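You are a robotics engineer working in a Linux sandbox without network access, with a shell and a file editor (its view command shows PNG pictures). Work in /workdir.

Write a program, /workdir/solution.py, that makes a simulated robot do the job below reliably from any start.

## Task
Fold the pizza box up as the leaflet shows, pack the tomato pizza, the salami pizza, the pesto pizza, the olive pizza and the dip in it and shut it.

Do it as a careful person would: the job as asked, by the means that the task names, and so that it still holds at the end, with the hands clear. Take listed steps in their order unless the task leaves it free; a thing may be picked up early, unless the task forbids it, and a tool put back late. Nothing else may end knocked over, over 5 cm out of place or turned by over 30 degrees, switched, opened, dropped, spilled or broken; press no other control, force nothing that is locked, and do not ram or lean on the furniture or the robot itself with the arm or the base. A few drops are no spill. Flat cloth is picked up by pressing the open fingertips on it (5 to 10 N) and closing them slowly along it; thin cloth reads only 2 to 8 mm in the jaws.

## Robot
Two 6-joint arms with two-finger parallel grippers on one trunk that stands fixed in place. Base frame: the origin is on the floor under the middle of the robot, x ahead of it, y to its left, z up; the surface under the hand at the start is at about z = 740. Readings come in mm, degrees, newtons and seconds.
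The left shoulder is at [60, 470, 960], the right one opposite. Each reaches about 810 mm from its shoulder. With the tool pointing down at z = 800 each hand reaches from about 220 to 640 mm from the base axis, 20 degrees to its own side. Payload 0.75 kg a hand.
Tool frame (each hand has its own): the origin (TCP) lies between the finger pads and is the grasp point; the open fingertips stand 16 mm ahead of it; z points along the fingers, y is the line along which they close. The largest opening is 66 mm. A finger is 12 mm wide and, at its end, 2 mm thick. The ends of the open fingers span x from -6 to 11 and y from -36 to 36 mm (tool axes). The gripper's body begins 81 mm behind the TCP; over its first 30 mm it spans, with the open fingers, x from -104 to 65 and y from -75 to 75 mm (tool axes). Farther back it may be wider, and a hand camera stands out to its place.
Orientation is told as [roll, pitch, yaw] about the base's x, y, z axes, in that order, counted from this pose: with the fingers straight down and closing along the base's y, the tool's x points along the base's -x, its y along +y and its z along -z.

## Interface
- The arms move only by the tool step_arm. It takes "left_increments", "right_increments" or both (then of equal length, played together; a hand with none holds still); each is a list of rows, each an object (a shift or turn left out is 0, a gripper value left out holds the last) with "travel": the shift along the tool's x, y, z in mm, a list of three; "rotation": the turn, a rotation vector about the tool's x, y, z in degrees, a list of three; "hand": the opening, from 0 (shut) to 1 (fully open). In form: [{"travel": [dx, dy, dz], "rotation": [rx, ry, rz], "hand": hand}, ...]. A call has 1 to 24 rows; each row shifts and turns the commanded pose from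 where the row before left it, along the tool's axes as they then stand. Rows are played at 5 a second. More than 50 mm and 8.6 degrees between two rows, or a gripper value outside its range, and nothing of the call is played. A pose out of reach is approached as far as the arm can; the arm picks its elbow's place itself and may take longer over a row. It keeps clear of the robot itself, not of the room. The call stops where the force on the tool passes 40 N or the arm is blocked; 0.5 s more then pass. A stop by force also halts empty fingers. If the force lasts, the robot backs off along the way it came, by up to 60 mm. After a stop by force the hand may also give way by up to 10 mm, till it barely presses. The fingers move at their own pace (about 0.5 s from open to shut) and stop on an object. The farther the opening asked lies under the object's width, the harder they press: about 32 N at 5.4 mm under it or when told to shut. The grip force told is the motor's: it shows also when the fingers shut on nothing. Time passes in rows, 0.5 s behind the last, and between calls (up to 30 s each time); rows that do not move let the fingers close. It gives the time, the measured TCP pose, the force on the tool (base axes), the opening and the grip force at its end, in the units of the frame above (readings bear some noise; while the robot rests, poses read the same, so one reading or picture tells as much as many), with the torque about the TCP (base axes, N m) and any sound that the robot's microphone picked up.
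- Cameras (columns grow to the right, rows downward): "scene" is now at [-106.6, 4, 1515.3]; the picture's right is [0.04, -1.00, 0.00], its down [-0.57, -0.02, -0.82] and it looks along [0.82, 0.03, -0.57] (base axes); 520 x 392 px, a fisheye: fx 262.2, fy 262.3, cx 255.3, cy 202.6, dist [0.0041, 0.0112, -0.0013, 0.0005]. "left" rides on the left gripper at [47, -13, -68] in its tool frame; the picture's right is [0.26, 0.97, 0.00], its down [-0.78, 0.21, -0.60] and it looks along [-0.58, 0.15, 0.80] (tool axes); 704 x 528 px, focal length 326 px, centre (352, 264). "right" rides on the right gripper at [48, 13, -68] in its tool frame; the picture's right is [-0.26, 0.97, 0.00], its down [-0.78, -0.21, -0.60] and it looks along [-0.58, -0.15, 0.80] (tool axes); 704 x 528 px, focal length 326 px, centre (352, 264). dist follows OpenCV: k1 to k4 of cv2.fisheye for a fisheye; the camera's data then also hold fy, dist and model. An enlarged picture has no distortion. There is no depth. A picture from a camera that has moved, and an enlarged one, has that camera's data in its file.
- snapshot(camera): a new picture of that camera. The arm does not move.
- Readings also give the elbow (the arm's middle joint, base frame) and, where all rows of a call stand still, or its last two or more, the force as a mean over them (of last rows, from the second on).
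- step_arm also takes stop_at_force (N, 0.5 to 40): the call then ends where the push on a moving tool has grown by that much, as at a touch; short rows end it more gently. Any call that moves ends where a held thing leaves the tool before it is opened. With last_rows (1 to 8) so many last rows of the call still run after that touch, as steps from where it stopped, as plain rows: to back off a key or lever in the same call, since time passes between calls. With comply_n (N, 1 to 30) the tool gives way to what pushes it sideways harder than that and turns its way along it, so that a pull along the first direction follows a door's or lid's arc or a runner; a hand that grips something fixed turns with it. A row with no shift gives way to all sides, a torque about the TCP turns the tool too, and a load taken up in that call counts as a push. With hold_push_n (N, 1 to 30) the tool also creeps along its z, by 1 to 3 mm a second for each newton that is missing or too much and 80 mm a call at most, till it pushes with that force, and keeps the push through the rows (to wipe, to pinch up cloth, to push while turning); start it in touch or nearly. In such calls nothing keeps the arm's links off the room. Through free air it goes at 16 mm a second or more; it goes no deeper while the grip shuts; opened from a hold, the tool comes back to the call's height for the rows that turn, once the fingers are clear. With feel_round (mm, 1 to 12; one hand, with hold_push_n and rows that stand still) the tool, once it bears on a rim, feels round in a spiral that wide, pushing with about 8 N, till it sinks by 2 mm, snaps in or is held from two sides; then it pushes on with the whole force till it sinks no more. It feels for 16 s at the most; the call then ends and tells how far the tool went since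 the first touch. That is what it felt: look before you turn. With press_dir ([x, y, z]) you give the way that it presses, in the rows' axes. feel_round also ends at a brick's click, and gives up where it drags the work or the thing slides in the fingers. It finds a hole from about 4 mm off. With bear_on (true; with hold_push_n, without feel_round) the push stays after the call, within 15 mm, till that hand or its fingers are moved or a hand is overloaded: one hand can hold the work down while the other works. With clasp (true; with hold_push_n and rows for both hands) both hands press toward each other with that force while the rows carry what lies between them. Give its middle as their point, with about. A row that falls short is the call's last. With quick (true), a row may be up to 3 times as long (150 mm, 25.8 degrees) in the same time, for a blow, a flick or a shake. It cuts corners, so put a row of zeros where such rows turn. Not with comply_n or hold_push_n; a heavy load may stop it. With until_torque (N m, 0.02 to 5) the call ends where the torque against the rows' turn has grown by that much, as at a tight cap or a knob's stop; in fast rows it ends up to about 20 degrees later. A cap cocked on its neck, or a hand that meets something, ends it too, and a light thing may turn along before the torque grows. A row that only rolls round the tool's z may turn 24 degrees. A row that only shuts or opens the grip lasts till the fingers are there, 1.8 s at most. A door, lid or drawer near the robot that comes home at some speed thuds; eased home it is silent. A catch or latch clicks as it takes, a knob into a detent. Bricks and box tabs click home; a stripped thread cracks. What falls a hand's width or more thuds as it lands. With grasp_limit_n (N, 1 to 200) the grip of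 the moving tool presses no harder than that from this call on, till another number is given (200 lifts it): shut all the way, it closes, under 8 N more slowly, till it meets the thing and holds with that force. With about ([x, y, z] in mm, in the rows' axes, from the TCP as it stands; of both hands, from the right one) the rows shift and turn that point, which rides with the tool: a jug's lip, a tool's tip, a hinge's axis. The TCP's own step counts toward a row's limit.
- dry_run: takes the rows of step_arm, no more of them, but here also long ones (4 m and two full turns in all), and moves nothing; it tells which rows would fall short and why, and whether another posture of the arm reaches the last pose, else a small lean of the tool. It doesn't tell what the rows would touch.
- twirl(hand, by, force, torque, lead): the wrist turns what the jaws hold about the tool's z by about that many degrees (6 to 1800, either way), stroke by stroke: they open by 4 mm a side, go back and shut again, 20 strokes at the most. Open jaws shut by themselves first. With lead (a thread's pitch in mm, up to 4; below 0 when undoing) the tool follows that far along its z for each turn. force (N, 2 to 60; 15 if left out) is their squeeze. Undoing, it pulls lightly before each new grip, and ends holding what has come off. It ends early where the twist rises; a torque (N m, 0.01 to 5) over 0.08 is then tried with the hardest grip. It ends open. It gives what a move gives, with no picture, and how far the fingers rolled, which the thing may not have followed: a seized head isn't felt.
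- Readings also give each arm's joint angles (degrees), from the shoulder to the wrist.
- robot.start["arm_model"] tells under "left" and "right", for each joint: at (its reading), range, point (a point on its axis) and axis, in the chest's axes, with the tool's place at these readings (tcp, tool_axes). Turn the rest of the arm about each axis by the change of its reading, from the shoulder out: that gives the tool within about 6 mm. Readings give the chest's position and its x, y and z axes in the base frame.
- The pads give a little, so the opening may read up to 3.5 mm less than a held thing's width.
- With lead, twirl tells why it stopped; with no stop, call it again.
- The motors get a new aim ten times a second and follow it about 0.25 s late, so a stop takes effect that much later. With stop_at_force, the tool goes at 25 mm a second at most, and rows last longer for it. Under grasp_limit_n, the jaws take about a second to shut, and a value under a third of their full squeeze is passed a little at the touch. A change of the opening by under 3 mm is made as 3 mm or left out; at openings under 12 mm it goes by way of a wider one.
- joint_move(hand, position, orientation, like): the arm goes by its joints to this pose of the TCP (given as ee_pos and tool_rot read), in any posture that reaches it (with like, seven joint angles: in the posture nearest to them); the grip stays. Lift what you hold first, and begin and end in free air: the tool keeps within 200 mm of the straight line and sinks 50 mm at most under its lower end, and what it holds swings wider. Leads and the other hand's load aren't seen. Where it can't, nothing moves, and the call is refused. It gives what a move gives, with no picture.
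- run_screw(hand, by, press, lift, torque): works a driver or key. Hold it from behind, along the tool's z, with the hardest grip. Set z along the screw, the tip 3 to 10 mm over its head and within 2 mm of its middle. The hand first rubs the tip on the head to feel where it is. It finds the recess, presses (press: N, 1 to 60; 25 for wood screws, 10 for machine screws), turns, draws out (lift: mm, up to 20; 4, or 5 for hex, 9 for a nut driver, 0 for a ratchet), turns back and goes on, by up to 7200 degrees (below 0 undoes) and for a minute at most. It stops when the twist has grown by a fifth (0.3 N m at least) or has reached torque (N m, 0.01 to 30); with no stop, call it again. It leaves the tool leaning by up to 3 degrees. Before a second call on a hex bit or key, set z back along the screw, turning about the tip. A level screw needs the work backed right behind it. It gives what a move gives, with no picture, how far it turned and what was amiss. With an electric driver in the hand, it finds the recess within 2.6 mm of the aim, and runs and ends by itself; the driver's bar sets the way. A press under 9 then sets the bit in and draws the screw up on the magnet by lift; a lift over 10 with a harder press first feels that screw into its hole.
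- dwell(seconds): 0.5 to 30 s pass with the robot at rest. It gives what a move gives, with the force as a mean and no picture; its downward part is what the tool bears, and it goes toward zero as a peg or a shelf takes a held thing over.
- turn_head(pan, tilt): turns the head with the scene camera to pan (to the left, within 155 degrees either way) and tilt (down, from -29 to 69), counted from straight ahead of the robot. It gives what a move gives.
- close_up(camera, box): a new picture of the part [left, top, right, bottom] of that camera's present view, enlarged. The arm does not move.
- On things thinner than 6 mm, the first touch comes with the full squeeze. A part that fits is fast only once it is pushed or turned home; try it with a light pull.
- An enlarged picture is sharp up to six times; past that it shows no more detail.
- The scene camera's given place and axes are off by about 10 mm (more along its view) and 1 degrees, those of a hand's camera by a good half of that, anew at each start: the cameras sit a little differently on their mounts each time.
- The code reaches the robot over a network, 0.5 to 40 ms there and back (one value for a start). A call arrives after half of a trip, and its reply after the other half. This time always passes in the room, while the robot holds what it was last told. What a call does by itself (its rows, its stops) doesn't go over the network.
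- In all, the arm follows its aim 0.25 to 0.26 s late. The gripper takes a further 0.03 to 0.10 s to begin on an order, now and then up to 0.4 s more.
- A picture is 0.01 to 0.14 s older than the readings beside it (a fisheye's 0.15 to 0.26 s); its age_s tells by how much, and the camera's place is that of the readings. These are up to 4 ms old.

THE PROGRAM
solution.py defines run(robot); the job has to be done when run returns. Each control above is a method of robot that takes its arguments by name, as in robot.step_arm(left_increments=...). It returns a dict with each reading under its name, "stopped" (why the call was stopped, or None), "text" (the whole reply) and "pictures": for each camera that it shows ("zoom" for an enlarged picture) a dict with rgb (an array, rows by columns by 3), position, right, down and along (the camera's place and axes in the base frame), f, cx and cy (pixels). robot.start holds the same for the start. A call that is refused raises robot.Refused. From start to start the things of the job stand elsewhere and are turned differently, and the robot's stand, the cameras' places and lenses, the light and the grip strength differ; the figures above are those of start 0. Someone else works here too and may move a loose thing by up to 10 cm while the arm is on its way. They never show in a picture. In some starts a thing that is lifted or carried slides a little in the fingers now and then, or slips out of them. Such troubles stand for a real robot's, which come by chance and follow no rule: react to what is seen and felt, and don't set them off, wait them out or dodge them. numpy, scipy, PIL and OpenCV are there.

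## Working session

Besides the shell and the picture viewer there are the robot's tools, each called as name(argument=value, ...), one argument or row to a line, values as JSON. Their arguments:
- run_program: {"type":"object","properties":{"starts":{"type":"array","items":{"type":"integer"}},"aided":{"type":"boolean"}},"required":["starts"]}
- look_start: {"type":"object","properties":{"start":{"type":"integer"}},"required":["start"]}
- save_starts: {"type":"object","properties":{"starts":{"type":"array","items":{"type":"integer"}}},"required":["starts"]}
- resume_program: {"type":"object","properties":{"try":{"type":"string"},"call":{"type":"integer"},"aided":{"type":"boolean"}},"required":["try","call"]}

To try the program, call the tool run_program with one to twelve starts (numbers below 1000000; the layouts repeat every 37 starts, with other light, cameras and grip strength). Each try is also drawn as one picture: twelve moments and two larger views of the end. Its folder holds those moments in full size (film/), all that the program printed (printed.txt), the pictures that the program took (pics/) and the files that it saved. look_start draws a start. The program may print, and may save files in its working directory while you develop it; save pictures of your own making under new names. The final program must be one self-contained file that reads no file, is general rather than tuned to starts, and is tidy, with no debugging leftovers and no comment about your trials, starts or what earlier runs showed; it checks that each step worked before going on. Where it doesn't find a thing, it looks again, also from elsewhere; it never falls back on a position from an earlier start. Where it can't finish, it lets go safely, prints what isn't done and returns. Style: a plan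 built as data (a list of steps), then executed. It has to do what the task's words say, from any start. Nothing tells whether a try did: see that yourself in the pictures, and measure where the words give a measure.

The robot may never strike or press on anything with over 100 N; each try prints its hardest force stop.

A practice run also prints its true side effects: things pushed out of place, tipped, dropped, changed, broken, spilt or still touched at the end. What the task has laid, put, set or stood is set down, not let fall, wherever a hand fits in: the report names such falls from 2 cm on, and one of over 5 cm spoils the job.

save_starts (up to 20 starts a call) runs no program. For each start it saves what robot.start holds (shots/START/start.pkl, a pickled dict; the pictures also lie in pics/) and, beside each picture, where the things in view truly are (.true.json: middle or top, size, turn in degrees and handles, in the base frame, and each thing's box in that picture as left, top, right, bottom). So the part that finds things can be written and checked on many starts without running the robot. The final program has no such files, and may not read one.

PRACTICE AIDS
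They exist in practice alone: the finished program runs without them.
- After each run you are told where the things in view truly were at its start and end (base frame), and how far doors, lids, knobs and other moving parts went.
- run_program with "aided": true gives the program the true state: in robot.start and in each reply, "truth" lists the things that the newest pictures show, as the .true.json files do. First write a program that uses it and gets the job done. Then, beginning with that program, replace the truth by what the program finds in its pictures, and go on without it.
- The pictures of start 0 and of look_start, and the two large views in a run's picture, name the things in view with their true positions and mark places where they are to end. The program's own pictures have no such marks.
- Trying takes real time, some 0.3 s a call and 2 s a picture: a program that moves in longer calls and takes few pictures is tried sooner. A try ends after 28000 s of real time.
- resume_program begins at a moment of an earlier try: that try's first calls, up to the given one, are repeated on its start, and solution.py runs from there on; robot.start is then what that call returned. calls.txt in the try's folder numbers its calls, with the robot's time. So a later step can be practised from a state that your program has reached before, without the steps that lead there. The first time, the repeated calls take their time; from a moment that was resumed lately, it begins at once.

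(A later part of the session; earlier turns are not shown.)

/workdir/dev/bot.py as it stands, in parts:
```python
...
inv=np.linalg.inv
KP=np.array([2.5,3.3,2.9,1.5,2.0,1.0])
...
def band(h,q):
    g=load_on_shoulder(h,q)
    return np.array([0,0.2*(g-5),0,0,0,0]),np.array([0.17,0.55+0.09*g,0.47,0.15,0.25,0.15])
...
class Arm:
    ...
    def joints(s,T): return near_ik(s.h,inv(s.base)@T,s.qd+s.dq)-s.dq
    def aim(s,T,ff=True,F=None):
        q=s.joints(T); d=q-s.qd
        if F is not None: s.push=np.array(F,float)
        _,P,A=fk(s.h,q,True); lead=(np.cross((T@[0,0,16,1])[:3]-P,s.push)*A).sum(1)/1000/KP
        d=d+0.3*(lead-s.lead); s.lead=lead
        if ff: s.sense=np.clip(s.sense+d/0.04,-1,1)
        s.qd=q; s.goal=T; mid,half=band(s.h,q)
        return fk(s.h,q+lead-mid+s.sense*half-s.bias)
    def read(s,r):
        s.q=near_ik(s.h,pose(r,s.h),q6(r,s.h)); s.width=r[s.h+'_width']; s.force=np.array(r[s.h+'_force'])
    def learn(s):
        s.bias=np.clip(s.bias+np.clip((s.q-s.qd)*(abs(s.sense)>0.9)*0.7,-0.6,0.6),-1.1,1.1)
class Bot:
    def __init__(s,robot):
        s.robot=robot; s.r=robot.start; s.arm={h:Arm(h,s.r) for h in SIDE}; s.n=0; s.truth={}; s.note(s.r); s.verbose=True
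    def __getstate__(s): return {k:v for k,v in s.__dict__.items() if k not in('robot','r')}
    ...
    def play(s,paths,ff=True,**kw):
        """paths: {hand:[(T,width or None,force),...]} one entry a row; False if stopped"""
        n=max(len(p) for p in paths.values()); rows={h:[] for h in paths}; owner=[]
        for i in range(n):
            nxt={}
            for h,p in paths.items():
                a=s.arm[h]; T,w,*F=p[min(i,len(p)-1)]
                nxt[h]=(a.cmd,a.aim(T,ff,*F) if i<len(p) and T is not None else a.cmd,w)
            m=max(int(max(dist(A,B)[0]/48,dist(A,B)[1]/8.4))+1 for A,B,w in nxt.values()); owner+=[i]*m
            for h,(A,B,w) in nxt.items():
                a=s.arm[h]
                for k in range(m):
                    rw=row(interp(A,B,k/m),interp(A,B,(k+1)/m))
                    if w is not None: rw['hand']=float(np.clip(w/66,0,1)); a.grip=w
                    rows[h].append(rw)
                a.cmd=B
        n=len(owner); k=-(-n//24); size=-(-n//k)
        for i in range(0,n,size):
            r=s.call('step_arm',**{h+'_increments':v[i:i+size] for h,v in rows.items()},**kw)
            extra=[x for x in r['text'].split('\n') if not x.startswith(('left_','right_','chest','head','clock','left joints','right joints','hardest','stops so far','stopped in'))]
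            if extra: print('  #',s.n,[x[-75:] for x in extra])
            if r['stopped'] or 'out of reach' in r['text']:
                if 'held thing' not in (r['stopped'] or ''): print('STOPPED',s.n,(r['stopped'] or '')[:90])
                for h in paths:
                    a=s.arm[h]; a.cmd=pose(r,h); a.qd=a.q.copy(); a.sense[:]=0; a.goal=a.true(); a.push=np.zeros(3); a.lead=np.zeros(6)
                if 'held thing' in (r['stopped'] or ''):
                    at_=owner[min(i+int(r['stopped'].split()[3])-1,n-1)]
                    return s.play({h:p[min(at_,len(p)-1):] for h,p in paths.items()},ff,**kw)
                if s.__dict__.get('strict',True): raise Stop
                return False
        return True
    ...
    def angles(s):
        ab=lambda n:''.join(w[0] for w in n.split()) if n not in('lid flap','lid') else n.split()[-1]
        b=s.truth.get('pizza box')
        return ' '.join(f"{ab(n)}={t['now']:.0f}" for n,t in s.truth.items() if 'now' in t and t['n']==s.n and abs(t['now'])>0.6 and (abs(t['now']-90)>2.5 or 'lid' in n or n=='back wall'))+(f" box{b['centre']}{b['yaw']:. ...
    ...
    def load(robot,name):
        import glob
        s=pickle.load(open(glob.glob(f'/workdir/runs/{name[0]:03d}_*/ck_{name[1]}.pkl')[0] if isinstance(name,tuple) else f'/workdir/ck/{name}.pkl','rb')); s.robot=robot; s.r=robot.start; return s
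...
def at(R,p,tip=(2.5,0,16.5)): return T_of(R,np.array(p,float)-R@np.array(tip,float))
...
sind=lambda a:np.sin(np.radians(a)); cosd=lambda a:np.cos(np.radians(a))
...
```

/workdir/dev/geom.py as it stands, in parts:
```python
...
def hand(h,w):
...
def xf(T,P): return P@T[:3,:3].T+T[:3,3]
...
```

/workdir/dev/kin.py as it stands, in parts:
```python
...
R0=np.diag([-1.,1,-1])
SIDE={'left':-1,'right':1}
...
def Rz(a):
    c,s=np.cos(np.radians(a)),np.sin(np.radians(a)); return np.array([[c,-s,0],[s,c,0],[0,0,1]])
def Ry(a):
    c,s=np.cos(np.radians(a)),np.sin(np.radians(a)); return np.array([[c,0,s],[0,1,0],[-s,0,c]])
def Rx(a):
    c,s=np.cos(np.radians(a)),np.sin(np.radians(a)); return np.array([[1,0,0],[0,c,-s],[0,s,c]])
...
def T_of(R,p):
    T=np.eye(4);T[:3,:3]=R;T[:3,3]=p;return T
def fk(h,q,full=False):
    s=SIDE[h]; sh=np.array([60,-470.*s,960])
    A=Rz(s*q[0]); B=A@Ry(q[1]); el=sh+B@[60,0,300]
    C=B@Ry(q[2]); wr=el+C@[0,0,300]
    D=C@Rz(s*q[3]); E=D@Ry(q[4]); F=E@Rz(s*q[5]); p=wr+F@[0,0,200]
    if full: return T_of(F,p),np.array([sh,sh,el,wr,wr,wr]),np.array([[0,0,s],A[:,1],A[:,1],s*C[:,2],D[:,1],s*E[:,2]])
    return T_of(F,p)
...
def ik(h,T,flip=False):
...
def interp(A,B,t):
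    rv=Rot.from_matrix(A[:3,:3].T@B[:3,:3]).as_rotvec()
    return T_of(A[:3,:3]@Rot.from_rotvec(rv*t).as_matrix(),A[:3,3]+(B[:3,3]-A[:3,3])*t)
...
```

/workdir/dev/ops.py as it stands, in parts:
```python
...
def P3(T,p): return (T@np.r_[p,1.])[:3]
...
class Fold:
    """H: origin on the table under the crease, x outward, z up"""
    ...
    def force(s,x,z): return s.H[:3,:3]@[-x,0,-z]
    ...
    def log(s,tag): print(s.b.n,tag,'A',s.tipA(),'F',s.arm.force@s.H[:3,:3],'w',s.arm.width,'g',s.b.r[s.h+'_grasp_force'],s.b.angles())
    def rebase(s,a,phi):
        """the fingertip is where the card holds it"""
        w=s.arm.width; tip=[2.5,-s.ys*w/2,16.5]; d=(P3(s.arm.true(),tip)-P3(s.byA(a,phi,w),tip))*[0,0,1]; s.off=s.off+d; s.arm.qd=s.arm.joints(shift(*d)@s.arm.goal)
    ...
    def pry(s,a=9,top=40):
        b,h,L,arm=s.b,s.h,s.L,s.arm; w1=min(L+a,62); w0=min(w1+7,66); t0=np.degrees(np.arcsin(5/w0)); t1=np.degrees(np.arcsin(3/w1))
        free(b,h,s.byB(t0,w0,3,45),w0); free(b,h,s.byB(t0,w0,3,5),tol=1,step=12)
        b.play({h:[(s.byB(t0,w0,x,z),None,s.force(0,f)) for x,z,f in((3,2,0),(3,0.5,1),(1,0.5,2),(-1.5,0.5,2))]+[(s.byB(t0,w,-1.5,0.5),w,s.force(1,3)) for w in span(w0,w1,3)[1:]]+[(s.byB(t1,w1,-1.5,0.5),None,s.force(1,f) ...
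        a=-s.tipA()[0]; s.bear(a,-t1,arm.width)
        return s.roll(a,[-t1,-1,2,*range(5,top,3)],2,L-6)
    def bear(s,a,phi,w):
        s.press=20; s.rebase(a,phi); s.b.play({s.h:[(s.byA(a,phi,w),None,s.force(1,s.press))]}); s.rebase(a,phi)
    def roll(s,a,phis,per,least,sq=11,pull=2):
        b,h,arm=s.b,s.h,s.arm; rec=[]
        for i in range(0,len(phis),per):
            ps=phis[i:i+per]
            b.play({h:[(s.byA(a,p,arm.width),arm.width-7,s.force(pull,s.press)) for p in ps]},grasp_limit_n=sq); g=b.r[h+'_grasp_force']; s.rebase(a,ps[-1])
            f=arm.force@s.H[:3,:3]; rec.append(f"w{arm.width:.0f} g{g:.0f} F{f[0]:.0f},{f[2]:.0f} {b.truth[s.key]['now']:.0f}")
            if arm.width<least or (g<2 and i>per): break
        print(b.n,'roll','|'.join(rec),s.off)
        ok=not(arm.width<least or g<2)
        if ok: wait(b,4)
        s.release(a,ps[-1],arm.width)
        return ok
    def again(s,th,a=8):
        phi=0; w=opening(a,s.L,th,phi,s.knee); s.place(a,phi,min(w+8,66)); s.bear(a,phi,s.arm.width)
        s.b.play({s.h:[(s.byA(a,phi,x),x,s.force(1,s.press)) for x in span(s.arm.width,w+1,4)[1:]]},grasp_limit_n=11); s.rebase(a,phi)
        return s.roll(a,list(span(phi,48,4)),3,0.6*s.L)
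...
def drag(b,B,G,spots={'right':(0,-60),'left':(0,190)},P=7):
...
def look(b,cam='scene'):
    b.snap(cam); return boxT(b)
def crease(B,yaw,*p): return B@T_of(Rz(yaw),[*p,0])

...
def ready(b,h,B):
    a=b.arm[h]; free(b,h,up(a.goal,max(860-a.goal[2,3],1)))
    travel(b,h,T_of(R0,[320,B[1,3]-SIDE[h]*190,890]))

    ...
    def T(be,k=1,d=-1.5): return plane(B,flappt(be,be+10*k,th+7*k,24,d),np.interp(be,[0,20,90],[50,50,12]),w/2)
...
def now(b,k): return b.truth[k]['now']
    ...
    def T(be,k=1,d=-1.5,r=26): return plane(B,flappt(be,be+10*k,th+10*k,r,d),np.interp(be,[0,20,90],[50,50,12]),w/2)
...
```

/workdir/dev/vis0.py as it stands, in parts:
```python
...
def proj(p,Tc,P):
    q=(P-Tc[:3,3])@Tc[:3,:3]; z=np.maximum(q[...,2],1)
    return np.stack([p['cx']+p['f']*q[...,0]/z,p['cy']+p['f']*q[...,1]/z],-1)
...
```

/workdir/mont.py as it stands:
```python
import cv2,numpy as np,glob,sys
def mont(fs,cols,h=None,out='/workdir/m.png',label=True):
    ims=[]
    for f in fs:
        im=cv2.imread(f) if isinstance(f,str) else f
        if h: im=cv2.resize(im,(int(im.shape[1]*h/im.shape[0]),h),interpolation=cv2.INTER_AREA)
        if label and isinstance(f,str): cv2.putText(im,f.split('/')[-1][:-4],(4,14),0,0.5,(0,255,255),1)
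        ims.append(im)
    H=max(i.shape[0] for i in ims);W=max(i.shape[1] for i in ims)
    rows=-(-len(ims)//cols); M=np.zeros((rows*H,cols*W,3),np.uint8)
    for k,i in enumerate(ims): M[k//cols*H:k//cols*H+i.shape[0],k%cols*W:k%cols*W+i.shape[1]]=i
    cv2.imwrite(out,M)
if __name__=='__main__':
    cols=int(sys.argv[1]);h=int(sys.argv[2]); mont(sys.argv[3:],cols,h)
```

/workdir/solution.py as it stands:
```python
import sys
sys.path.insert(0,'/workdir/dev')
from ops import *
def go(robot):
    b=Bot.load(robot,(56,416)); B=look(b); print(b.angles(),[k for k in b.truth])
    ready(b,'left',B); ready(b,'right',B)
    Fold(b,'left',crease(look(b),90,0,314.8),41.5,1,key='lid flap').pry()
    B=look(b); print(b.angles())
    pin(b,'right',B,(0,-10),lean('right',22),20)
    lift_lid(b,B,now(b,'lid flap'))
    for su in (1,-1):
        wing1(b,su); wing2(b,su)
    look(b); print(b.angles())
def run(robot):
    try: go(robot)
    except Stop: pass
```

resume_program(
  try="runs/056_start0",
  call=416,
  aided=true,
)

```text
start 0: the program ran to its end; ended at 695 s after 30 calls; force stops 1, the hardest at 40 N; side effects: supper box is still touched; picture: runs/065_start0/film.png
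truly, at the start (base frame, mm): pizza box middle [361.0, -110.0, 741.0], turned -4.0 degrees; tomato pizza middle [613.0, 162.0, 759.0], turned -91.0 degrees; pizza box inside top [361.0, -108.0, 743.0], turned -4.0 degrees; salami pizza middle [606.0, 64.0, 759.0], turned -96.0 degrees; pesto pizza middle [599.0, -34.0, 759.0], turned -92.0 degrees; olive pizza middle [592.0, -131.0, 759.0], turned -97.0 degrees; dip middle [586.0, -222.0, 763.0], turned -94.0 degrees; pizza box lid middle [378.0, 118.0, 741.0], turned to 0.0 degrees (shut 90.0, open 0.0); pizza box left lid wing middle [277.0, 129.0, 741.0], turned to 0.0 degrees (shut 90.0, open 0.0); pizza box front wall middle [352.0, -226.0, 741.0], turned to -0.0 degrees (shut 90.0, open 0.0); pizza box left side middle [250.0, -101.0, 741.0], turned to 0.0 degrees (shut 90.0, open 0.0); pizza box back wall middle [370.0, 7.0, 741.0], turned to -0.0 degrees (shut 90.0, open 0.0); pizza box left front ear middle [241.0, -218.0, 741.0], turned to -0.0 degrees (shut 90.0, open 0.0); pizza box wall top middle [350.0, -254.0, 741.0], turned to -0.0 degrees (shut 90.0, open 0.0); pizza box left back ear middle [259.0, 15.0, 741.0], turned to 0.0 degrees (shut 90.0, open 0.0); pizza box lid flap middle [387.0, 225.0, 741.0], turned to 0.0 degrees (shut 90.0, open 0.0)
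truly, at the end (base frame, mm): pizza box middle [369.0, -60.0, 741.0], turned 0.0 degrees; tomato pizza middle [613.0, 162.0, 759.0], turned -91.0 degrees; pizza box inside top [369.0, -58.0, 743.0], turned 0.0 degrees; salami pizza middle [606.0, 64.0, 759.0], turned -96.0 degrees; pesto pizza middle [599.0, -34.0, 759.0], turned -92.0 degrees; olive pizza middle [592.0, -131.0, 759.0], turned -97.0 degrees; dip middle [586.0, -222.0, 763.0], turned -94.0 degrees; pizza box lid flap middle [366.0, 275.0, 746.0], turned to 13.5 degrees (shut 90.0, open 0.0); pizza box inner wall middle [369.0, -144.0, 767.0], turned to 89.1 degrees (shut 90.0, open 0.0); pizza box wall top middle [369.0, -148.0, 792.0], turned to 90.1 degrees (shut 90.0, open 0.0); pizza box right side middle [455.0, -59.0, 767.0], turned to 89.6 degrees (shut 90.0, open 0.0); pizza box left side middle [283.0, -60.0, 767.0], turned to 91.5 degrees (shut 90.0, open 0.0); pizza box right back ear middle [427.0, 29.0, 767.0], turned to 90.0 degrees (shut 90.0, open 0.0); pizza box left back ear middle [310.0, 29.0, 766.0], turned to 88.6 degrees (shut 90.0, open 0.0); pizza box back wall middle [368.0, 57.0, 742.0], turned to 0.0 degrees (shut 90.0, open 0.0); pizza box lid middle [367.0, 169.0, 742.0], turned to -0.0 degrees (shut 90.0, open 0.0)
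truly, parts that move: pizza box lid turns from 90 (shut) to 0 (open) degrees: 0 at the start, 0 to 0 on the way, -0 at the end; pizza box left lid wing turns from 90 (shut) to 0 (open) degrees: 0 at the start, 0 to 0.1 on the way, 0.1 at the end; pizza box front wall turns from 90 (shut) to 0 (open) degrees: -0 at the start, -0 to 89.4 on the way, 89.4 at the end; pizza box left side turns from 90 (shut) to 0 (open) degrees: 0 at the start, 0 to 91.5 on the way, 91.5 at the end; pizza box back wall turns from 90 (shut) to 0 (open) degrees: -0 at the start, -0 to -0 on the way, 0 at the end; pizza box left front ear turns from 90 (shut) to 0 (open) degrees: -0 at the start, -0 to -0 on the way, -0 at the end; pizza box wall top turns from 90 (shut) to 0 (open) degrees: -0 at the start, -0 to 90.1 on the way, 90.1 at the end; pizza box left back ear turns from 90 (shut) to 0 (open) degrees: 0 at the start, 0 to 88.7 on the way, 88.6 at the end
 box[366.0, -46.0, 742.0]0 t0 ['pizza box', 'tomato pizza', 'inside', 'salami pizza', 'pesto pizza', 'olive pizza', 'dip', 'lid', 'left lid wing', 'front wall', 'left side', 'back wall', 'left front ear', 'wall top', 'left back ear', 'lid flap', 'right lid wing', 'inner wall', 'right front ear', 'right side', 'right back ear', 'serving board', 'battery barrel']
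427 bite A [-11.1  -1.3   6.5] F [ 0.4 -4.5 17.2] w 50.1 g 0.0  box[366.0, -49.0, 741.0]0 t0
436 roll w43 g2 F5,21 -0|w40 g10 F12,27 5|w40 g9 F14,28 12|w40 g8 F14,31 18|w40 g9 F14,30 24|w40 g10 F13,30 30|w39 g10 F13,31 36|w29 g0 F9,24 14 [0. 0. 0.]
flap=14 box[369.0, -60.0, 742.0]0 t0
STOPPED 446 stopped in row 1 (left hand): the force on the tool passed its limit at 40 N (the readings
```

```bash
cd /workdir; python3 - <<'E'
s=open('solution.py').read()
s=s.replace("""    ready(b,'left',B); ready(b,'right',B)
    Fold(b,'left',crease(look(b),90,0,314.8),41.5,1,key='lid flap').pry()
""","""    ready(b,'left',B); ready(b,'right',B); drag(b,B,T_of(Rz(6),[350,-60,740]),{'right':(0,-40),'left':(0,210)}); B=look(b); ready(b,'right',B)
    f=Fold(b,'left',crease(look(b),90,0,314.8),41.5,1,key='lid flap'); f.pry(13); look(b); print(b.angles())
    if now(b,'lid flap')<18: Fold(b,'left',crease(look(b),90,0,314.8),41.5,1,key='lid flap').again(now(b,'lid flap'))
""")
open('solution.py','w').write(s)
E
```

```text
(no output)
```

resume_program(
  try="runs/056_start0",
  call=416,
  aided=true,
)

```text
start 0: the program ran to its end; ended at 685 s after 26 calls; force stops 1, the hardest at 47 N; side effects: none; picture: runs/066_start0/film.png
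truly, at the start (base frame, mm): pizza box middle [361.0, -110.0, 741.0], turned -4.0 degrees; tomato pizza middle [613.0, 162.0, 759.0], turned -91.0 degrees; pizza box inside top [361.0, -108.0, 743.0], turned -4.0 degrees; salami pizza middle [606.0, 64.0, 759.0], turned -96.0 degrees; pesto pizza middle [599.0, -34.0, 759.0], turned -92.0 degrees; olive pizza middle [592.0, -131.0, 759.0], turned -97.0 degrees; dip middle [586.0, -222.0, 763.0], turned -94.0 degrees; pizza box lid middle [378.0, 118.0, 741.0], turned to 0.0 degrees (shut 90.0, open 0.0); pizza box left lid wing middle [277.0, 129.0, 741.0], turned to 0.0 degrees (shut 90.0, open 0.0); pizza box front wall middle [352.0, -226.0, 741.0], turned to -0.0 degrees (shut 90.0, open 0.0); pizza box left side middle [250.0, -101.0, 741.0], turned to 0.0 degrees (shut 90.0, open 0.0); pizza box back wall middle [370.0, 7.0, 741.0], turned to -0.0 degrees (shut 90.0, open 0.0); pizza box left front ear middle [241.0, -218.0, 741.0], turned to -0.0 degrees (shut 90.0, open 0.0); pizza box wall top middle [350.0, -254.0, 741.0], turned to -0.0 degrees (shut 90.0, open 0.0); pizza box left back ear middle [259.0, 15.0, 741.0], turned to 0.0 degrees (shut 90.0, open 0.0); pizza box lid flap middle [387.0, 225.0, 741.0], turned to 0.0 degrees (shut 90.0, open 0.0)
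truly, at the end (base frame, mm): pizza box middle [350.0, -60.0, 742.0], turned 4.0 degrees; tomato pizza middle [613.0, 162.0, 759.0], turned -91.0 degrees; pizza box inside top [350.0, -58.0, 743.0], turned 4.0 degrees; salami pizza middle [606.0, 64.0, 759.0], turned -96.0 degrees; pesto pizza middle [599.0, -34.0, 759.0], turned -92.0 degrees; olive pizza middle [592.0, -131.0, 759.0], turned -97.0 degrees; dip middle [586.0, -222.0, 763.0], turned -94.0 degrees; pizza box lid flap middle [324.0, 274.0, 742.0], turned to 0.0 degrees (shut 90.0, open 0.0); pizza box lid middle [332.0, 168.0, 741.0], turned to 0.0 degrees (shut 90.0, open 0.0); pizza box right lid wing middle [433.0, 179.0, 742.0], turned to 0.1 degrees (shut 90.0, open 0.0); pizza box left lid wing middle [230.0, 163.0, 742.0], turned to 0.1 degrees (shut 90.0, open 0.0); pizza box wall top middle [357.0, -148.0, 792.0], turned to 90.1 degrees (shut 90.0, open 0.0); pizza box front wall middle [357.0, -151.0, 767.0], turned to 89.4 degrees (shut 90.0, open 0.0); pizza box inner wall middle [356.0, -144.0, 767.0], turned to 89.1 degrees (shut 90.0, open 0.0); pizza box back wall middle [341.0, 57.0, 742.0], turned to -0.0 degrees (shut 90.0, open 0.0); battery barrel middle [348.0, -447.0, 783.0], turned -90.0 degrees
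truly, parts that move: pizza box lid turns from 90 (shut) to 0 (open) degrees: 0 at the start, 0 to 0 on the way, 0 at the end; pizza box left lid wing turns from 90 (shut) to 0 (open) degrees: 0 at the start, 0 to 0.1 on the way, 0.1 at the end; pizza box front wall turns from 90 (shut) to 0 (open) degrees: -0 at the start, -0 to 89.4 on the way, 89.4 at the end; pizza box left side turns from 90 (shut) to 0 (open) degrees: 0 at the start, 0 to 91.5 on the way, 91.5 at the end; pizza box back wall turns from 90 (shut) to 0 (open) degrees: -0 at the start, -0 to -0 on the way, -0 at the end; pizza box left front ear turns from 90 (shut) to 0 (open) degrees: -0 at the start, -0 to -0 on the way, -0 at the end; pizza box wall top turns from 90 (shut) to 0 (open) degrees: -0 at the start, -0 to 90.1 on the way, 90.1 at the end; pizza box left back ear turns from 90 (shut) to 0 (open) degrees: 0 at the start, 0 to 88.7 on the way, 88.7 at the end
 box[366.0, -46.0, 742.0]0 t0 ['pizza box', 'tomato pizza', 'inside', 'salami pizza', 'pesto pizza', 'olive pizza', 'dip', 'lid', 'left lid wing', 'front wall', 'left side', 'back wall', 'left front ear', 'wall top', 'left back ear', 'lid flap', 'right lid wing', 'inner wall', 'right front ear', 'right side', 'right back ear', 'serving board', 'battery barrel']
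441 bite A [-11.1   1.    3.5] F [ 8.  -1.6 18.9] w 55.0 g 2.6  box[350.0, -60.0, 741.0]4 t0
STOPPED 442 stopped in row 1 (left hand): the force on the tool passed its limit at 47 N (the readings
```

```bash
cd /workdir; python3 - <<'E'
s=open('dev/bot.py').read()
s=s.replace("""            nxt={}
""","""            nxt={}; was={h:s.arm[h].push.copy() for h in paths}
""").replace("for A,B,w in nxt.values()); owner","for A,B,w in nxt.values()); m=max(m,*(int(np.ceil((np.linalg.norm(s.arm[h].push)-np.linalg.norm(was[h]))/4.1)) for h in paths)); owner")
open('dev/bot.py','w').write(s)
E
```

```text
(no output)
```

resume_program(
  try="runs/056_start0",
  call=416,
  aided=true,
)

```text
start 0: the program ran to its end; ended at 685 s after 25 calls; force stops 1, the hardest at 45 N; side effects: supper box lid is still touched; supper box flap is still touched; picture: runs/067_start0/film.png
truly, at the start (base frame, mm): pizza box middle [361.0, -110.0, 741.0], turned -4.0 degrees; tomato pizza middle [613.0, 162.0, 759.0], turned -91.0 degrees; pizza box inside top [361.0, -108.0, 743.0], turned -4.0 degrees; salami pizza middle [606.0, 64.0, 759.0], turned -96.0 degrees; pesto pizza middle [599.0, -34.0, 759.0], turned -92.0 degrees; olive pizza middle [592.0, -131.0, 759.0], turned -97.0 degrees; dip middle [586.0, -222.0, 763.0], turned -94.0 degrees; pizza box lid middle [378.0, 118.0, 741.0], turned to 0.0 degrees (shut 90.0, open 0.0); pizza box left lid wing middle [277.0, 129.0, 741.0], turned to 0.0 degrees (shut 90.0, open 0.0); pizza box front wall middle [352.0, -226.0, 741.0], turned to -0.0 degrees (shut 90.0, open 0.0); pizza box left side middle [250.0, -101.0, 741.0], turned to 0.0 degrees (shut 90.0, open 0.0); pizza box back wall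 middle [370.0, 7.0, 741.0], turned to -0.0 degrees (shut 90.0, open 0.0); pizza box left front ear middle [241.0, -218.0, 741.0], turned to -0.0 degrees (shut 90.0, open 0.0); pizza box wall top middle [350.0, -254.0, 741.0], turned to -0.0 degrees (shut 90.0, open 0.0); pizza box left back ear middle [259.0, 15.0, 741.0], turned to 0.0 degrees (shut 90.0, open 0.0); pizza box lid flap middle [387.0, 225.0, 741.0], turned to 0.0 degrees (shut 90.0, open 0.0)
truly, at the end (base frame, mm): pizza box middle [350.0, -62.0, 742.0], turned 5.0 degrees; tomato pizza middle [613.0, 162.0, 759.0], turned -91.0 degrees; pizza box inside top [350.0, -60.0, 743.0], turned 5.0 degrees; salami pizza middle [606.0, 64.0, 759.0], turned -96.0 degrees; pesto pizza middle [599.0, -34.0, 759.0], turned -92.0 degrees; olive pizza middle [592.0, -131.0, 759.0], turned -97.0 degrees; dip middle [586.0, -222.0, 763.0], turned -94.0 degrees; pizza box lid flap middle [323.0, 273.0, 742.0], turned to 0.0 degrees (shut 90.0, open 0.0); pizza box lid middle [331.0, 166.0, 741.0], turned to 0.0 degrees (shut 90.0, open 0.0); pizza box left lid wing middle [230.0, 161.0, 742.0], turned to 0.1 degrees (shut 90.0, open 0.0); pizza box right lid wing middle [432.0, 178.0, 742.0], turned to 0.1 degrees (shut 90.0, open 0.0); pizza box wall top middle [357.0, -150.0, 792.0], turned to 90.1 degrees (shut 90.0, open 0.0); pizza box front wall middle [357.0, -153.0, 767.0], turned to 89.4 degrees (shut 90.0, open 0.0); pizza box inner wall middle [357.0, -146.0, 767.0], turned to 89.1 degrees (shut 90.0, open 0.0); pizza box back wall middle [340.0, 55.0, 741.0], turned to -0.0 degrees (shut 90.0, open 0.0); battery barrel middle [348.0, -447.0, 783.0], turned -90.0 degrees
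truly, parts that move: pizza box lid turns from 90 (shut) to 0 (open) degrees: 0 at the start, 0 to 0 on the way, 0 at the end; pizza box left lid wing turns from 90 (shut) to 0 (open) degrees: 0 at the start, 0 to 0.1 on the way, 0.1 at the end; pizza box front wall turns from 90 (shut) to 0 (open) degrees: -0 at the start, -0 to 89.4 on the way, 89.4 at the end; pizza box left side turns from 90 (shut) to 0 (open) degrees: 0 at the start, 0 to 91.5 on the way, 91.5 at the end; pizza box back wall turns from 90 (shut) to 0 (open) degrees: -0 at the start, -0 to -0 on the way, -0 at the end; pizza box left front ear turns from 90 (shut) to 0 (open) degrees: -0 at the start, -0 to -0 on the way, -0 at the end; pizza box wall top turns from 90 (shut) to 0 (open) degrees: -0 at the start, -0 to 90.1 on the way, 90.1 at the end; pizza box left back ear turns from 90 (shut) to 0 (open) degrees: 0 at the start, 0 to 88.7 on the way, 88.7 at the end
 box[366.0, -46.0, 742.0]0 t0 ['pizza box', 'tomato pizza', 'inside', 'salami pizza', 'pesto pizza', 'olive pizza', 'dip', 'lid', 'left lid wing', 'front wall', 'left side', 'back wall', 'left front ear', 'wall top', 'left back ear', 'lid flap', 'right lid wing', 'inner wall', 'right front ear', 'right side', 'right back ear', 'serving board', 'battery barrel']
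439 bite A [-13.    1.    3.5] F [ 2.4 -0.2 16.5] w 54.1 g 0.3  box[350.0, -62.0, 741.0]5 t0
STOPPED 441 stopped in row 1 (left hand): the force on the tool passed its limit at 45 N (the readings
```

```bash
cd /workdir; grep -l hold_push -r dev *.py runs/*/*.py runs/*/calls.txt 2>/dev/null | head; ls runs/067_start0; cat runs/067_start0/calls.txt | tail -4; python3 - <<'E'
import pickle,sys
sys.path.insert(0,'dev')
from ops import *
B=T_of(Rz(5),[350,-62,740]); T=B@at(R0,[0,302,3]); q=ik('left',T); print(q)
_,P,A=fk('left',q,True); J=np.vstack([np.cross(A,T[:3,3]-P).T/1000,A.T]); 
mid,half=band('left',q); print(mid,half); np.set_printoptions(precision=2)
print(np.linalg.inv(J.T)[:3]*half*KP)
print(np.linalg.inv(J@np.diag(1/(KP*57.3))@J.T)[:3,:3]/1000)
E
```

```text
calls.txt
ck_417.pkl
ck_429.pkl
ck_432.pkl
film
film.png
pics
printed.txt
solution.py
438 680.5 s step_arm
439 682.8 s step_arm
440 684.0 s step_arm
441 684.7 s step_arm
[ 40.9  25.1 120.2  -0.   34.7  45.9]
[0.  0.1 0.  0.  0.  0. ] [0.2 1.1 0.5 0.1 0.2 0.1]
[[-0.79  5.19 -4.18 -0.    0.79 -0.28]
 [-0.91 -4.5   3.62 -0.   -0.69 -0.32]
 [ 0.   -9.93  0.01  0.    1.42 -0.  ]]
[[ 2.96 -1.16 -0.29]
 [-1.16  2.63  0.25]
 [-0.29  0.25  2.45]]
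```

```bash
cd /workdir; python3 - <<'E'
s=open('dev/bot.py').read()
old=s[s.index("    def aim(s"):s.index("    def read(s")]
new='''    def aim(s,T,ff=True,F=None):
        q=s.joints(T); d=q-s.qd
        if F is not None: s.push=np.array(F,float)
        _,P,A=fk(s.h,q,True); J=np.cross(A,(T@[0,0,16,1])[:3]-P)/1000; lead=J@s.push/KP
        d=d+0.3*(lead-s.lead); s.lead=lead
        if ff: s.sense=np.clip(s.sense+d/0.04,-1,1)
        s.qd=q; s.goal=T; mid,half=band(s.h,q); rest=s.sense*half-mid-s.bias; k=1
        if s.push.any():
            while k>0.25 and np.linalg.norm(s.__dict__.get('extra',0)-s.strain(q,k*lead+rest))>32: k-=0.05
        s.k=k; s.e=k*lead+rest
        return fk(s.h,q+s.e)
    def strain(s,q,e):
        T,P,A=fk(s.h,q,True); J=np.c_[np.cross(A,T[:3,3]-P)/1000,A]
        return np.linalg.lstsq(J,KP*e,rcond=1e-3)[0][:3]
'''
s=s.replace(old,new).replace("s.force=np.array(r[s.h+'_force'])","s.force=np.array(r[s.h+'_force']); s.extra=s.force+s.strain(s.q,s.__dict__.get('e',np.zeros(6)))")
s=s.replace("(r['stopped'] or '')[:90]","(r['stopped'] or '')[:190],[(h,s.arm[h].force) for h in paths]")
open('dev/bot.py','w').write(s)
s=open('dev/ops.py').read()
s=s.replace("""s.force(1,s.press))]}); s.rebase(a,phi)
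    def roll""","""s.force(1,s.press))]}); s.log(f'bear k{s.arm.k:.2f} x{s.arm.extra} b{s.arm.bias}'); s.rebase(a,phi)
    def roll""").replace("""F{f[0]:.0f},{f[2]:.0f} {b.truth""","""F{f[0]:.0f},{f[2]:.0f} k{arm.k:.1f} {b.truth""")
open('dev/ops.py','w').write(s)
E
```

```text
(no output)
```

resume_program(
  try="runs/056_start0",
  call=416,
  aided=true,
)

```text
start 0: the program ran to its end; ended at 794 s after 88 calls; force stops 0; side effects: supper box left dust is still touched; picture: runs/068_start0/film.png
truly, at the start (base frame, mm): pizza box middle [361.0, -110.0, 741.0], turned -4.0 degrees; tomato pizza middle [613.0, 162.0, 759.0], turned -91.0 degrees; pizza box inside top [361.0, -108.0, 743.0], turned -4.0 degrees; salami pizza middle [606.0, 64.0, 759.0], turned -96.0 degrees; pesto pizza middle [599.0, -34.0, 759.0], turned -92.0 degrees; olive pizza middle [592.0, -131.0, 759.0], turned -97.0 degrees; dip middle [586.0, -222.0, 763.0], turned -94.0 degrees; pizza box lid middle [378.0, 118.0, 741.0], turned to 0.0 degrees (shut 90.0, open 0.0); pizza box left lid wing middle [277.0, 129.0, 741.0], turned to 0.0 degrees (shut 90.0, open 0.0); pizza box front wall middle [352.0, -226.0, 741.0], turned to -0.0 degrees (shut 90.0, open 0.0); pizza box left side middle [250.0, -101.0, 741.0], turned to 0.0 degrees (shut 90.0, open 0.0); pizza box back wall middle [370.0, 7.0, 741.0], turned to -0.0 degrees (shut 90.0, open 0.0); pizza box left front ear middle [241.0, -218.0, 741.0], turned to -0.0 degrees (shut 90.0, open 0.0); pizza box wall top middle [350.0, -254.0, 741.0], turned to -0.0 degrees (shut 90.0, open 0.0); pizza box left back ear middle [259.0, 15.0, 741.0], turned to 0.0 degrees (shut 90.0, open 0.0); pizza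 box lid flap middle [387.0, 225.0, 741.0], turned to 0.0 degrees (shut 90.0, open 0.0)
truly, at the end (base frame, mm): pizza box middle [379.0, -77.0, 741.0], turned 26.0 degrees; tomato pizza middle [613.0, 162.0, 759.0], turned -91.0 degrees; pizza box inside top [378.0, -76.0, 743.0], turned 26.0 degrees; salami pizza middle [606.0, 64.0, 759.0], turned -96.0 degrees; pesto pizza middle [599.0, -34.0, 759.0], turned -92.0 degrees; olive pizza middle [592.0, -131.0, 759.0], turned -97.0 degrees; dip middle [586.0, -222.0, 763.0], turned -94.0 degrees; pizza box left side middle [302.0, -115.0, 767.0], turned to 91.4 degrees (shut 90.0, open 0.0); pizza box lid flap middle [250.0, 183.0, 882.0], turned to -8.5 degrees (shut 90.0, open 0.0); pizza box inner wall middle [416.0, -153.0, 767.0], turned to 89.1 degrees (shut 90.0, open 0.0); pizza box left back ear middle [287.0, -23.0, 766.0], turned to 88.7 degrees (shut 90.0, open 0.0); pizza box right side middle [456.0, -39.0, 767.0], turned to 89.6 degrees (shut 90.0, open 0.0); pizza box back wall middle [329.0, 23.0, 757.0], turned to 36.7 degrees (shut 90.0, open 0.0); pizza box right back ear middle [392.0, 28.0, 767.0], turned to 89.9 degrees (shut 90.0, open 0.0); pizza box left lid wing middle [206.0, 78.0, 808.0], turned to -79.6 degrees (shut 90.0, open 0.0); pizza box lid middle [289.0, 104.0, 822.0], turned to -1.0 degrees (shut 90.0, open 0.0)
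truly, parts that move: pizza box lid turns from 90 (shut) to 0 (open) degrees: 0 at the start, -2.1 to 14.1 on the way, -1 at the end; pizza box left lid wing turns from 90 (shut) to 0 (open) degrees: 0 at the start, -79.6 to 0.1 on the way, -79.6 at the end; pizza box front wall turns from 90 (shut) to 0 (open) degrees: -0 at the start, -0 to 89.4 on the way, 89.4 at the end; pizza box left side turns from 90 (shut) to 0 (open) degrees: 0 at the start, 0 to 91.5 on the way, 91.4 at the end; pizza box back wall turns from 90 (shut) to 0 (open) degrees: -0 at the start, -0 to 88.8 on the way, 36.7 at the end; pizza box left front ear turns from 90 (shut) to 0 (open) degrees: -0 at the start, -0 to -0 on the way, -0 at the end; pizza box wall top turns from 90 (shut) to 0 (open) degrees: -0 at the start, -0 to 90.1 on the way, 90.1 at the end; pizza box left back ear turns from 90 (shut) to 0 (open) degrees: 0 at the start, 0 to 89.6 on the way, 88.7 at the end
ll', 'right front ear', 'right side', 'right back ear', 'serving board', 'battery barrel']
440 bite A [-13.9   1.9   3.8] F [ 1.8 -0.8 15. ] w 53.6 g 0.0  box[349.0, -64.0, 742.0]4 t0
441 bear k1.00 x[-6.9  1.1  6.6] b[-0.2  1.1 -0.5  1.1  0.4 -0.9] A [-13.3   2.    3.5] F [-0.9 -6.6 25.2] w 53.0 g 0.1  box[349.0, -64.0, 742.0]4 t0
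449 roll w52 g9 F9,26 k1.0 2|w51 g10 F8,30 k1.0 10|w51 g8 F9,28 k1.0 18|w50 g10 F10,28 k1.0 26|w49 g9 F9,29 k1.0 33|w48 g10 F11,29 k1.0 40|w48 g9 F11,28 k1.0 48|w47 g9 F12,30 k1.0 52 [ 0.  0. -0.]
flap=26 box[351.0, -68.0, 741.0]4 t0
flap=26 box[351.0, -68.0, 741.0]4 t0
463 lift l:e[ 3.3  5.3 -4. ] F[-0.1  1.  -3.1] w40.0 g0.4 lid=14 flap=28 box[351.0, -68.0, 741.0]4 t0
464 lift l:e[ 9.8  6.4 -1.2] F[-3.4  3.5 -0.8] w40.0 g0.5 bw=54 flap=31 box[351.0, -68.0, 741.0]4 t0
465 lift l:e[16.6  4.   4.8] F[-2.6  5.1  0.3] w40.0 g0.0 bw=88 flap=31 box[351.0, -68.0, 741.0]4 t0
467 lid l:e[ 2.8  2.7 -3.8] F[ 0.3 -0.1  1. ] w40.0 g0.0 flap=28 box[351.0, -69.0, 741.0]4 t0
468 lid l:e[ 1.8  2.4 -5.6] F[ 2.4 -0.3 -1.9] w40.0 g0.1 bw=35 flap=27 box[351.0, -69.0, 741.0]4 t0
475 at l:e[ 1.2 -0.7 -0.8] F[-0.2  0.7 -2.4] w24.1 g0.0 flap=27 box[351.0, -69.0, 741.0]4 t0
476 grip l:e[ 1.8 -1.3  0. ] F[-0.2 -0.1  0.7] w1.8 g32.0 flap=27 box[351.0, -69.0, 741.0]4 t0
477 turn l:e[ 2.1  0.1 -1.5] F[ 5.1 -4.  -1.7] w2.0 g31.3 flap=27 rlw=39 box[351.0, -69.0, 741.0]4 t0
478 turn l:e[ 0.6 -0.1 -1.3] F[ 4.1 -3.  -1.1] w2.0 g31.8 lid=2 flap=27 rlw=81 box[351.0, -69.0, 741.0]4 t0
479 turn l:e[-0.8  0.4 -2.1] F[0.3 0.1 1.1] w2.0 g32.0 lid=2 flap=23 rlw=115 box[351.0, -69.0, 741.0]4 t0
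482 wing l:e[ 3.1  2.4 -3. ] F[-0.7 -0.1 -2.2] w17.9 g0.1 flap=23 rlw=66 box[351.0, -69.0, 741.0]4 t0
489 at l:e[-1.7  0.4 -3. ] F[-0.8 -0.6 -1.3] w62.8 g0.1 lid=-1 flap=23 rlw=66 box[350.0, -69.0, 741.0]4 t0
491 pinch l:e[ 2.2  2.  -4. ] F[ 0.5  0.6 -2.5] w45.4 g0.9 lid=-1 flap=23 rlw=81 box[350.0, -69.0, 741.0]4 t0
492 pinch l:e[ 4.2  2.6 -3.6] F[ 4.2 -0.2 -3.3] w33.5 g1.3 lid=-1 flap=23 rlw=103 box[350.0, -69.0, 741.0]4 t0
493 pinch l:e[ 5.9  3.  -2.8] F[ 4.2 -0.2 -3.6] w25.7 g0.9 lid=-1 flap=23 rlw=117 box[349.0, -69.0, 741.0]5 t0
495 pinch l:e[-1.2  2.8  1.9] F[ 3.7 -2.5 -4.4] w14.3 g5.1 lid=-1 flap=23 rlw=143 box[348.0, -67.0, 742.0]7 t0
498 wing l:e[-2.2  0.9  2.9] F[-0.2 -0.8 -1.8] w53.6 g0.1 flap=23 rlw=84 box[346.0, -68.0, 741.0]9 t0
  # 504 ["w 3: the arm would meet the robot's body; short by 15.0 mm and 0.0 degrees)"]
STOPPED 504  [('left', array([-0.9,  2.3,  2.5]))]
```

```bash
cd /workdir; python3 mont.py 4 330 $(ls runs/00[5-9]_start0/pics/*{left,right}.png | awk 'NR%3==0' | head -8); python3 - <<'E'
import cv2,json
print(cv2.imread('/workdir/runs/003_start0/pics/005_zoom.png').shape, open('/workdir/runs/003_start0/pics/005_zoom.json').read())
print(cv2.imread('/workdir/runs/002_start0/pics/003_zoom.png').shape)
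E
```

```text
(520, 520, 3) {"position": [-115.1, 0.0, 1498.3], "right": [0.0008, -1.0, 0.0], "down": [-0.7079, -0.0006, -0.7063], "along": [0.7063, 0.0006, -0.7079], "f": 574.2, "cx": 217.2, "cy": 68.6, "age_s": 0.188}
(528, 704, 3)
```

View /workdir/m.png

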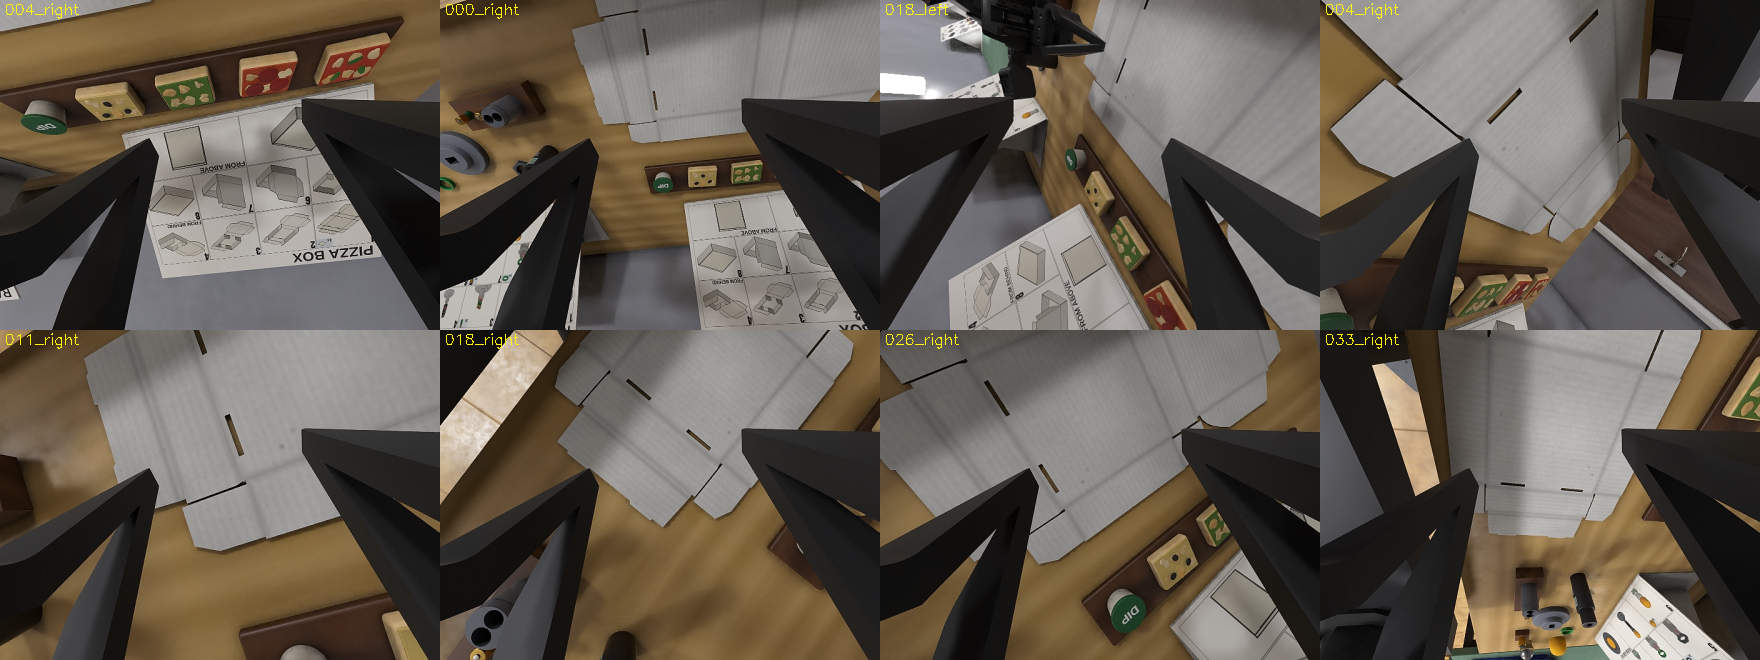

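```bash
cd /workdir; cat > design.py <<'E'
import sys,pickle;sys.path.insert(0,'dev')
from ops import *
import geom,vis0,cv2
rng=np.random.default_rng(0)
CAL=pickle.load(open('dev/cal_start0.pkl','rb'))
def tilt(rx,ry,yaw): return Rot.from_rotvec([rx,ry,0],degrees=True).as_matrix()@Rz(yaw)@R0
NOM=T_of(Rz(0),[325,-50,740])
Bs=[NOM]+[T_of(Rz(a),[x,y,740]) for x,y,a in ((289,62,-27),(301,-15,29),(325,-169,18),(386,-163,-9),(271,4,1),(348,-74,-21))]
def ok(h,T):
    q=ik(h,T)
    if q is None or q[2]<40 or q[2]>150 or abs(q[4])<25 or q[4]>112 or abs(q[3])>120 or abs(q[5])>160: return False
    return 250<T[0,3]<500 and T[2,3]>835 and T[2,3]-16>800 and P3(T,[0,0,-130])[0]>190 and T[1,3]*SIDE[h]<300
def aimed(h,B,c):
    R=tilt(*c[2:5]); M=CAL[h]['mount']
    for k in (1,.75,.5,.25,0):
        T=at(R,P3(interp(NOM,B,k),[c[0],c[1],0]),P3(M,[0,-0.25*c[5],c[5]]))
        if ok(h,T): return T
def fingers(h):
    M=CAL[h]['mount']; m=np.zeros((528,704),np.uint8); p=dict(f=326,cx=352,cy=264)
    for k,(E,P) in geom.hand(h,66).items():
        if k[:3] in('tip','fin'):
            P=P[((P-M[:3,3])@M[:3,2])>8]; cv2.fillConvexPoly(m,cv2.convexHull(vis0.proj(p,M,P).astype(np.int32)),1)
    return m
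MASK={h:fingers(h) for h in SIDE}
def model(h,q,x): return vis0.dT(x[12:18])@fk(h,q+x[:6])
def info(h,B,T):
    q=ik(h,T); M=CAL[h]['mount']; C=T@M; p=dict(f=326,cx=352,cy=264); P=geom.xf(B,np.c_[vis0.SP,np.full(len(vis0.SP),3)]); Q=geom.xf(B,np.c_[vis0.SP+vis0.SN,np.full(len(vis0.SP),3)])
    a=vis0.proj(p,C,P); v=(a>8).all(1)&(a<[696,520]).all(1)&((P-C[:3,3])@C[:3,2]>30)&(P[:,0]>170); v[v]=MASK[h][a[v,1].astype(int),a[v,0].astype(int)]==0
    if v.sum()<60: return np.zeros((18,18)),v.sum()
    n=(vis0.proj(p,C,Q)-a)[v]; n/=np.linalg.norm(n,axis=1,keepdims=True); P=P[v]; a=a[v]
    J=np.array([((vis0.proj(p,C@vis0.dT(e*1e-3),P)-a)*n).sum(1)/1e-3 for e in np.eye(6)]).T
    S=inv(J.T@J/1.0**2+1e-6*np.eye(6))+np.diag([.15,.15,.15,.3,.3,.3])**2
    def d(x):
        E=inv(C)@model(h,q,x)@M@vis0.dT(x[6:12]); return np.r_[Rot.from_matrix(E[:3,:3]).as_rotvec()*100,E[:3,3]]
    G=np.array([d(e*1e-3)/1e-3 for e in np.eye(18)]).T
    return G.T@inv(S)@G,v.sum()
WORK={'right':[at(Ry(a)@Rz(90)@R0,[x,y,743]) for a,x,y in((0,430,-90),(-40,400,-90),(0,270,-130),(40,300,-130))]+[at(Rx(45)@R0,[360,-240,743]),at(Rx(-35)@R0,[345,-140,800]),at(Rx(30)@R0,[560,-150,755])],
 'left':[at(R0,[330,260,743]),at(Rx(-48)@R0,[330,280,743]),at(Rx(-38)@R0,[345,-30,810]),at(Rz(90)@R0,[400,20,780]),at(Rx(-30)@R0,[560,150,755])]}
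OUT={}
for h in SIDE:
    G=np.vstack([np.array([(P3(model(h,ik(h,T),e*1e-3),[0,0,16])-P3(T,[0,0,16]))/1e-3 for e in np.eye(18)]).T for T in WORK[h]])
    cands=[]
    while len(cands)<260:
        r=rng.choice([0,30,45]); az=rng.integers(8)*45
        c=(int(rng.choice([-60,0,60])),int(rng.choice([-150,-80,0,100] if h=='right' else [0,100,200,280])),int(round(r*cosd(az)/5)*5),int(round(r*sind(az)/5)*5),int(rng.integers(8)*45-135),int(rng.choice([170,210,260])))
        if not ok(h,at(tilt(*c[2:5]),P3(NOM,[c[0],c[1],0]),P3(CAL[h]['mount'],[0,-0.25*c[5],c[5]]))): continue
        I=[info(h,B,aimed(h,B,c)) for B in Bs]
        if min(i[1] for i in I)>=80: cands.append((c,np.array([i[0] for i in I])))
    H=np.tile(np.diag(1/np.array([2]*6+[1]*3+[5]*3+[.5]*3+[2]*3)**2),(len(Bs),1,1)); sel=[]
    cost=lambda H:np.sqrt(np.mean([np.trace(G@inv(x)@G.T) for x in H])/len(WORK[h]))
    for i in range(14):
        j=min((k for k in range(len(cands)) if k not in sel),key=lambda k:cost(H+cands[k][1])); sel.append(j); H=H+cands[j][1]; print(h,cands[j][0],round(cost(H),2),ik(h,aimed(h,NOM,cands[j][0])),aimed(h,NOM,cands[j][0])[:3,3])
    OUT[h]=[cands[j][0] for j in sel]
pickle.dump(OUT,open('dev/survey.pkl','wb'))
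E
time python3 design.py
```

```text
left (60, 100, 0, 0, 90, 170) 8.62 [ 52.9  48.7  55.   -0.   76.3 142.9] [395.8  26.3 842. ]
left (0, 280, -45, 0, -45, 260) 3.3 [ -14.1    1.9  149.1   54.2   57.7 -101.2] [269.  381.1 854.1]
left (60, 100, 30, -30, -90, 260) 1.07 [ 78.3  50.5  51.2 -35.2 102.3 -11.9] [269.6  13.8 896.1]
left (60, 0, -45, 0, 90, 260) 0.8 [39.7 26.6 92.7 53.9 42.3 94.2] [406.1  41.5 913.7]
left (-60, 200, 0, 45, -90, 260) 0.69 [ 29.4  44.1  66.4  21.6 109.3 -60.8] [382.7 208.1 887.5]
left (60, 280, 0, -30, -90, 210) 0.6 [ 54.8  -0.4 141.6 -52.   31.2   8.5] [301.7 269.  853.6]
left (60, 100, -30, 30, -135, 260) 0.54 [  19.9   53.5   56.6   37.7   90.8 -121.8] [489.8 184.7 839.3]
left (0, 200, 30, 0, 0, 210) 0.5 [ 65.8  48.6  58.3 -12.  100.7  66.5] [286.   66.7 853.6]
left (60, 200, 0, -45, 180, 210) 0.47 [ 69.8  13.9 125.7 -67.8  45.8 -57.9] [313.5 165.4 866.5]
left (60, 280, -30, 30, -135, 260) 0.45 [   1.1   46.3   70.8   29.2   94.6 -140. ] [489.8 364.7 839.3]
left (60, 200, -45, 0, 90, 260) 0.43 [ 14.1  12.1 116.2  56.8  55.   68.3] [406.1 241.5 913.7]
left (60, 0, -20, -20, 135, 210) 0.41 [  59.6   32.7   81.4  -10.9   38.9 -158.5] [373.2 -16.5 881.8]
left (60, 200, 30, -30, 135, 210) 0.39 [  68.4   47.8   64.8  -38.3   87.9 -147.9] [353.8  63.7 853.7]
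left (60, 280, -30, 0, -90, 260) 0.38 [  -0.8    5.1  128.5   38.4   53.7 -116. ] [363.9 374.1 873.4]
right (60, 0, 0, 0, 180, 260) 8.31 [  46.6   44.9   46.1    0.    89.  -133.4] [440.7 -67.1 924.6]
right (60, -150, 45, 0, -135, 210) 3.26 [  7.   21.5 117.6  60.4  53.8  98.7] [ 419.5 -284.5  849.2]
right (60, -80, -30, -30, 90, 260) 1.27 [ 75.8  34.2  81.9 -35.4  89.2  -5.5] [274.8 -92.5 894.7]
right (-60, -80, 0, 45, 90, 260) 0.85 [ 31.5  47.2  61.5  23.1 110.2 -58.2] [ 383.5 -185.7  882.6]
right (60, 100, 20, -20, 45, 260) 0.69 [ 67.9  18.6 106.6 -21.5  30.2  39.3] [276.4 -34.5 876.2]
right (0, -80, -30, -30, 180, 210) 0.61 [ 74.8  41.6  74.7 -35.9  88.5 -96.1] [290.  -70.4 864.4]
right (0, 0, 45, 0, 45, 260) 0.55 [ 31.1   7.  142.3  85.5  37.4 -88.9] [ 273.6 -199.9  851.3]
right (60, 0, 30, 30, -45, 210) 0.51 [31.1 50.4 57.4 41.  85.9 68. ] [439.7 -87.6 865.9]
right (60, -150, 0, -45, 180, 210) 0.48 [ 66.4   8.9 135.2 -74.   42.4 -52.9] [ 314.1 -212.1  862.8]
right (60, -80, 45, 0, 180, 260) 0.45 [  8.4  23.1 112.   58.6  55.  148.5] [ 440.7 -272.6  858.5]
right (60, -150, -30, 0, 180, 210) 0.42 [  49.8   50.    53.3  -19.1   99.9 -129.6] [ 421.7 -142.   864.7]
right (60, 100, 20, -20, 135, 210) 0.4 [ 58.3  27.2  96.9 -13.1  28.9 -66.7] [357.5 -29.4 854.9]
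right (60, 0, 30, 30, 90, 260) 0.39 [ 20.9  43.6  72.1  38.1  85.8 -79.4] [ 451.  -188.7  857.9]
right (0, -150, -30, 0, 45, 260) 0.37 [ 64.   30.8  78.7 -12.8  97.7  20.4] [ 273.6 -131.3  913.6]
real	0m19.838s
user	0m19.513s
sys	0m0.136s
```

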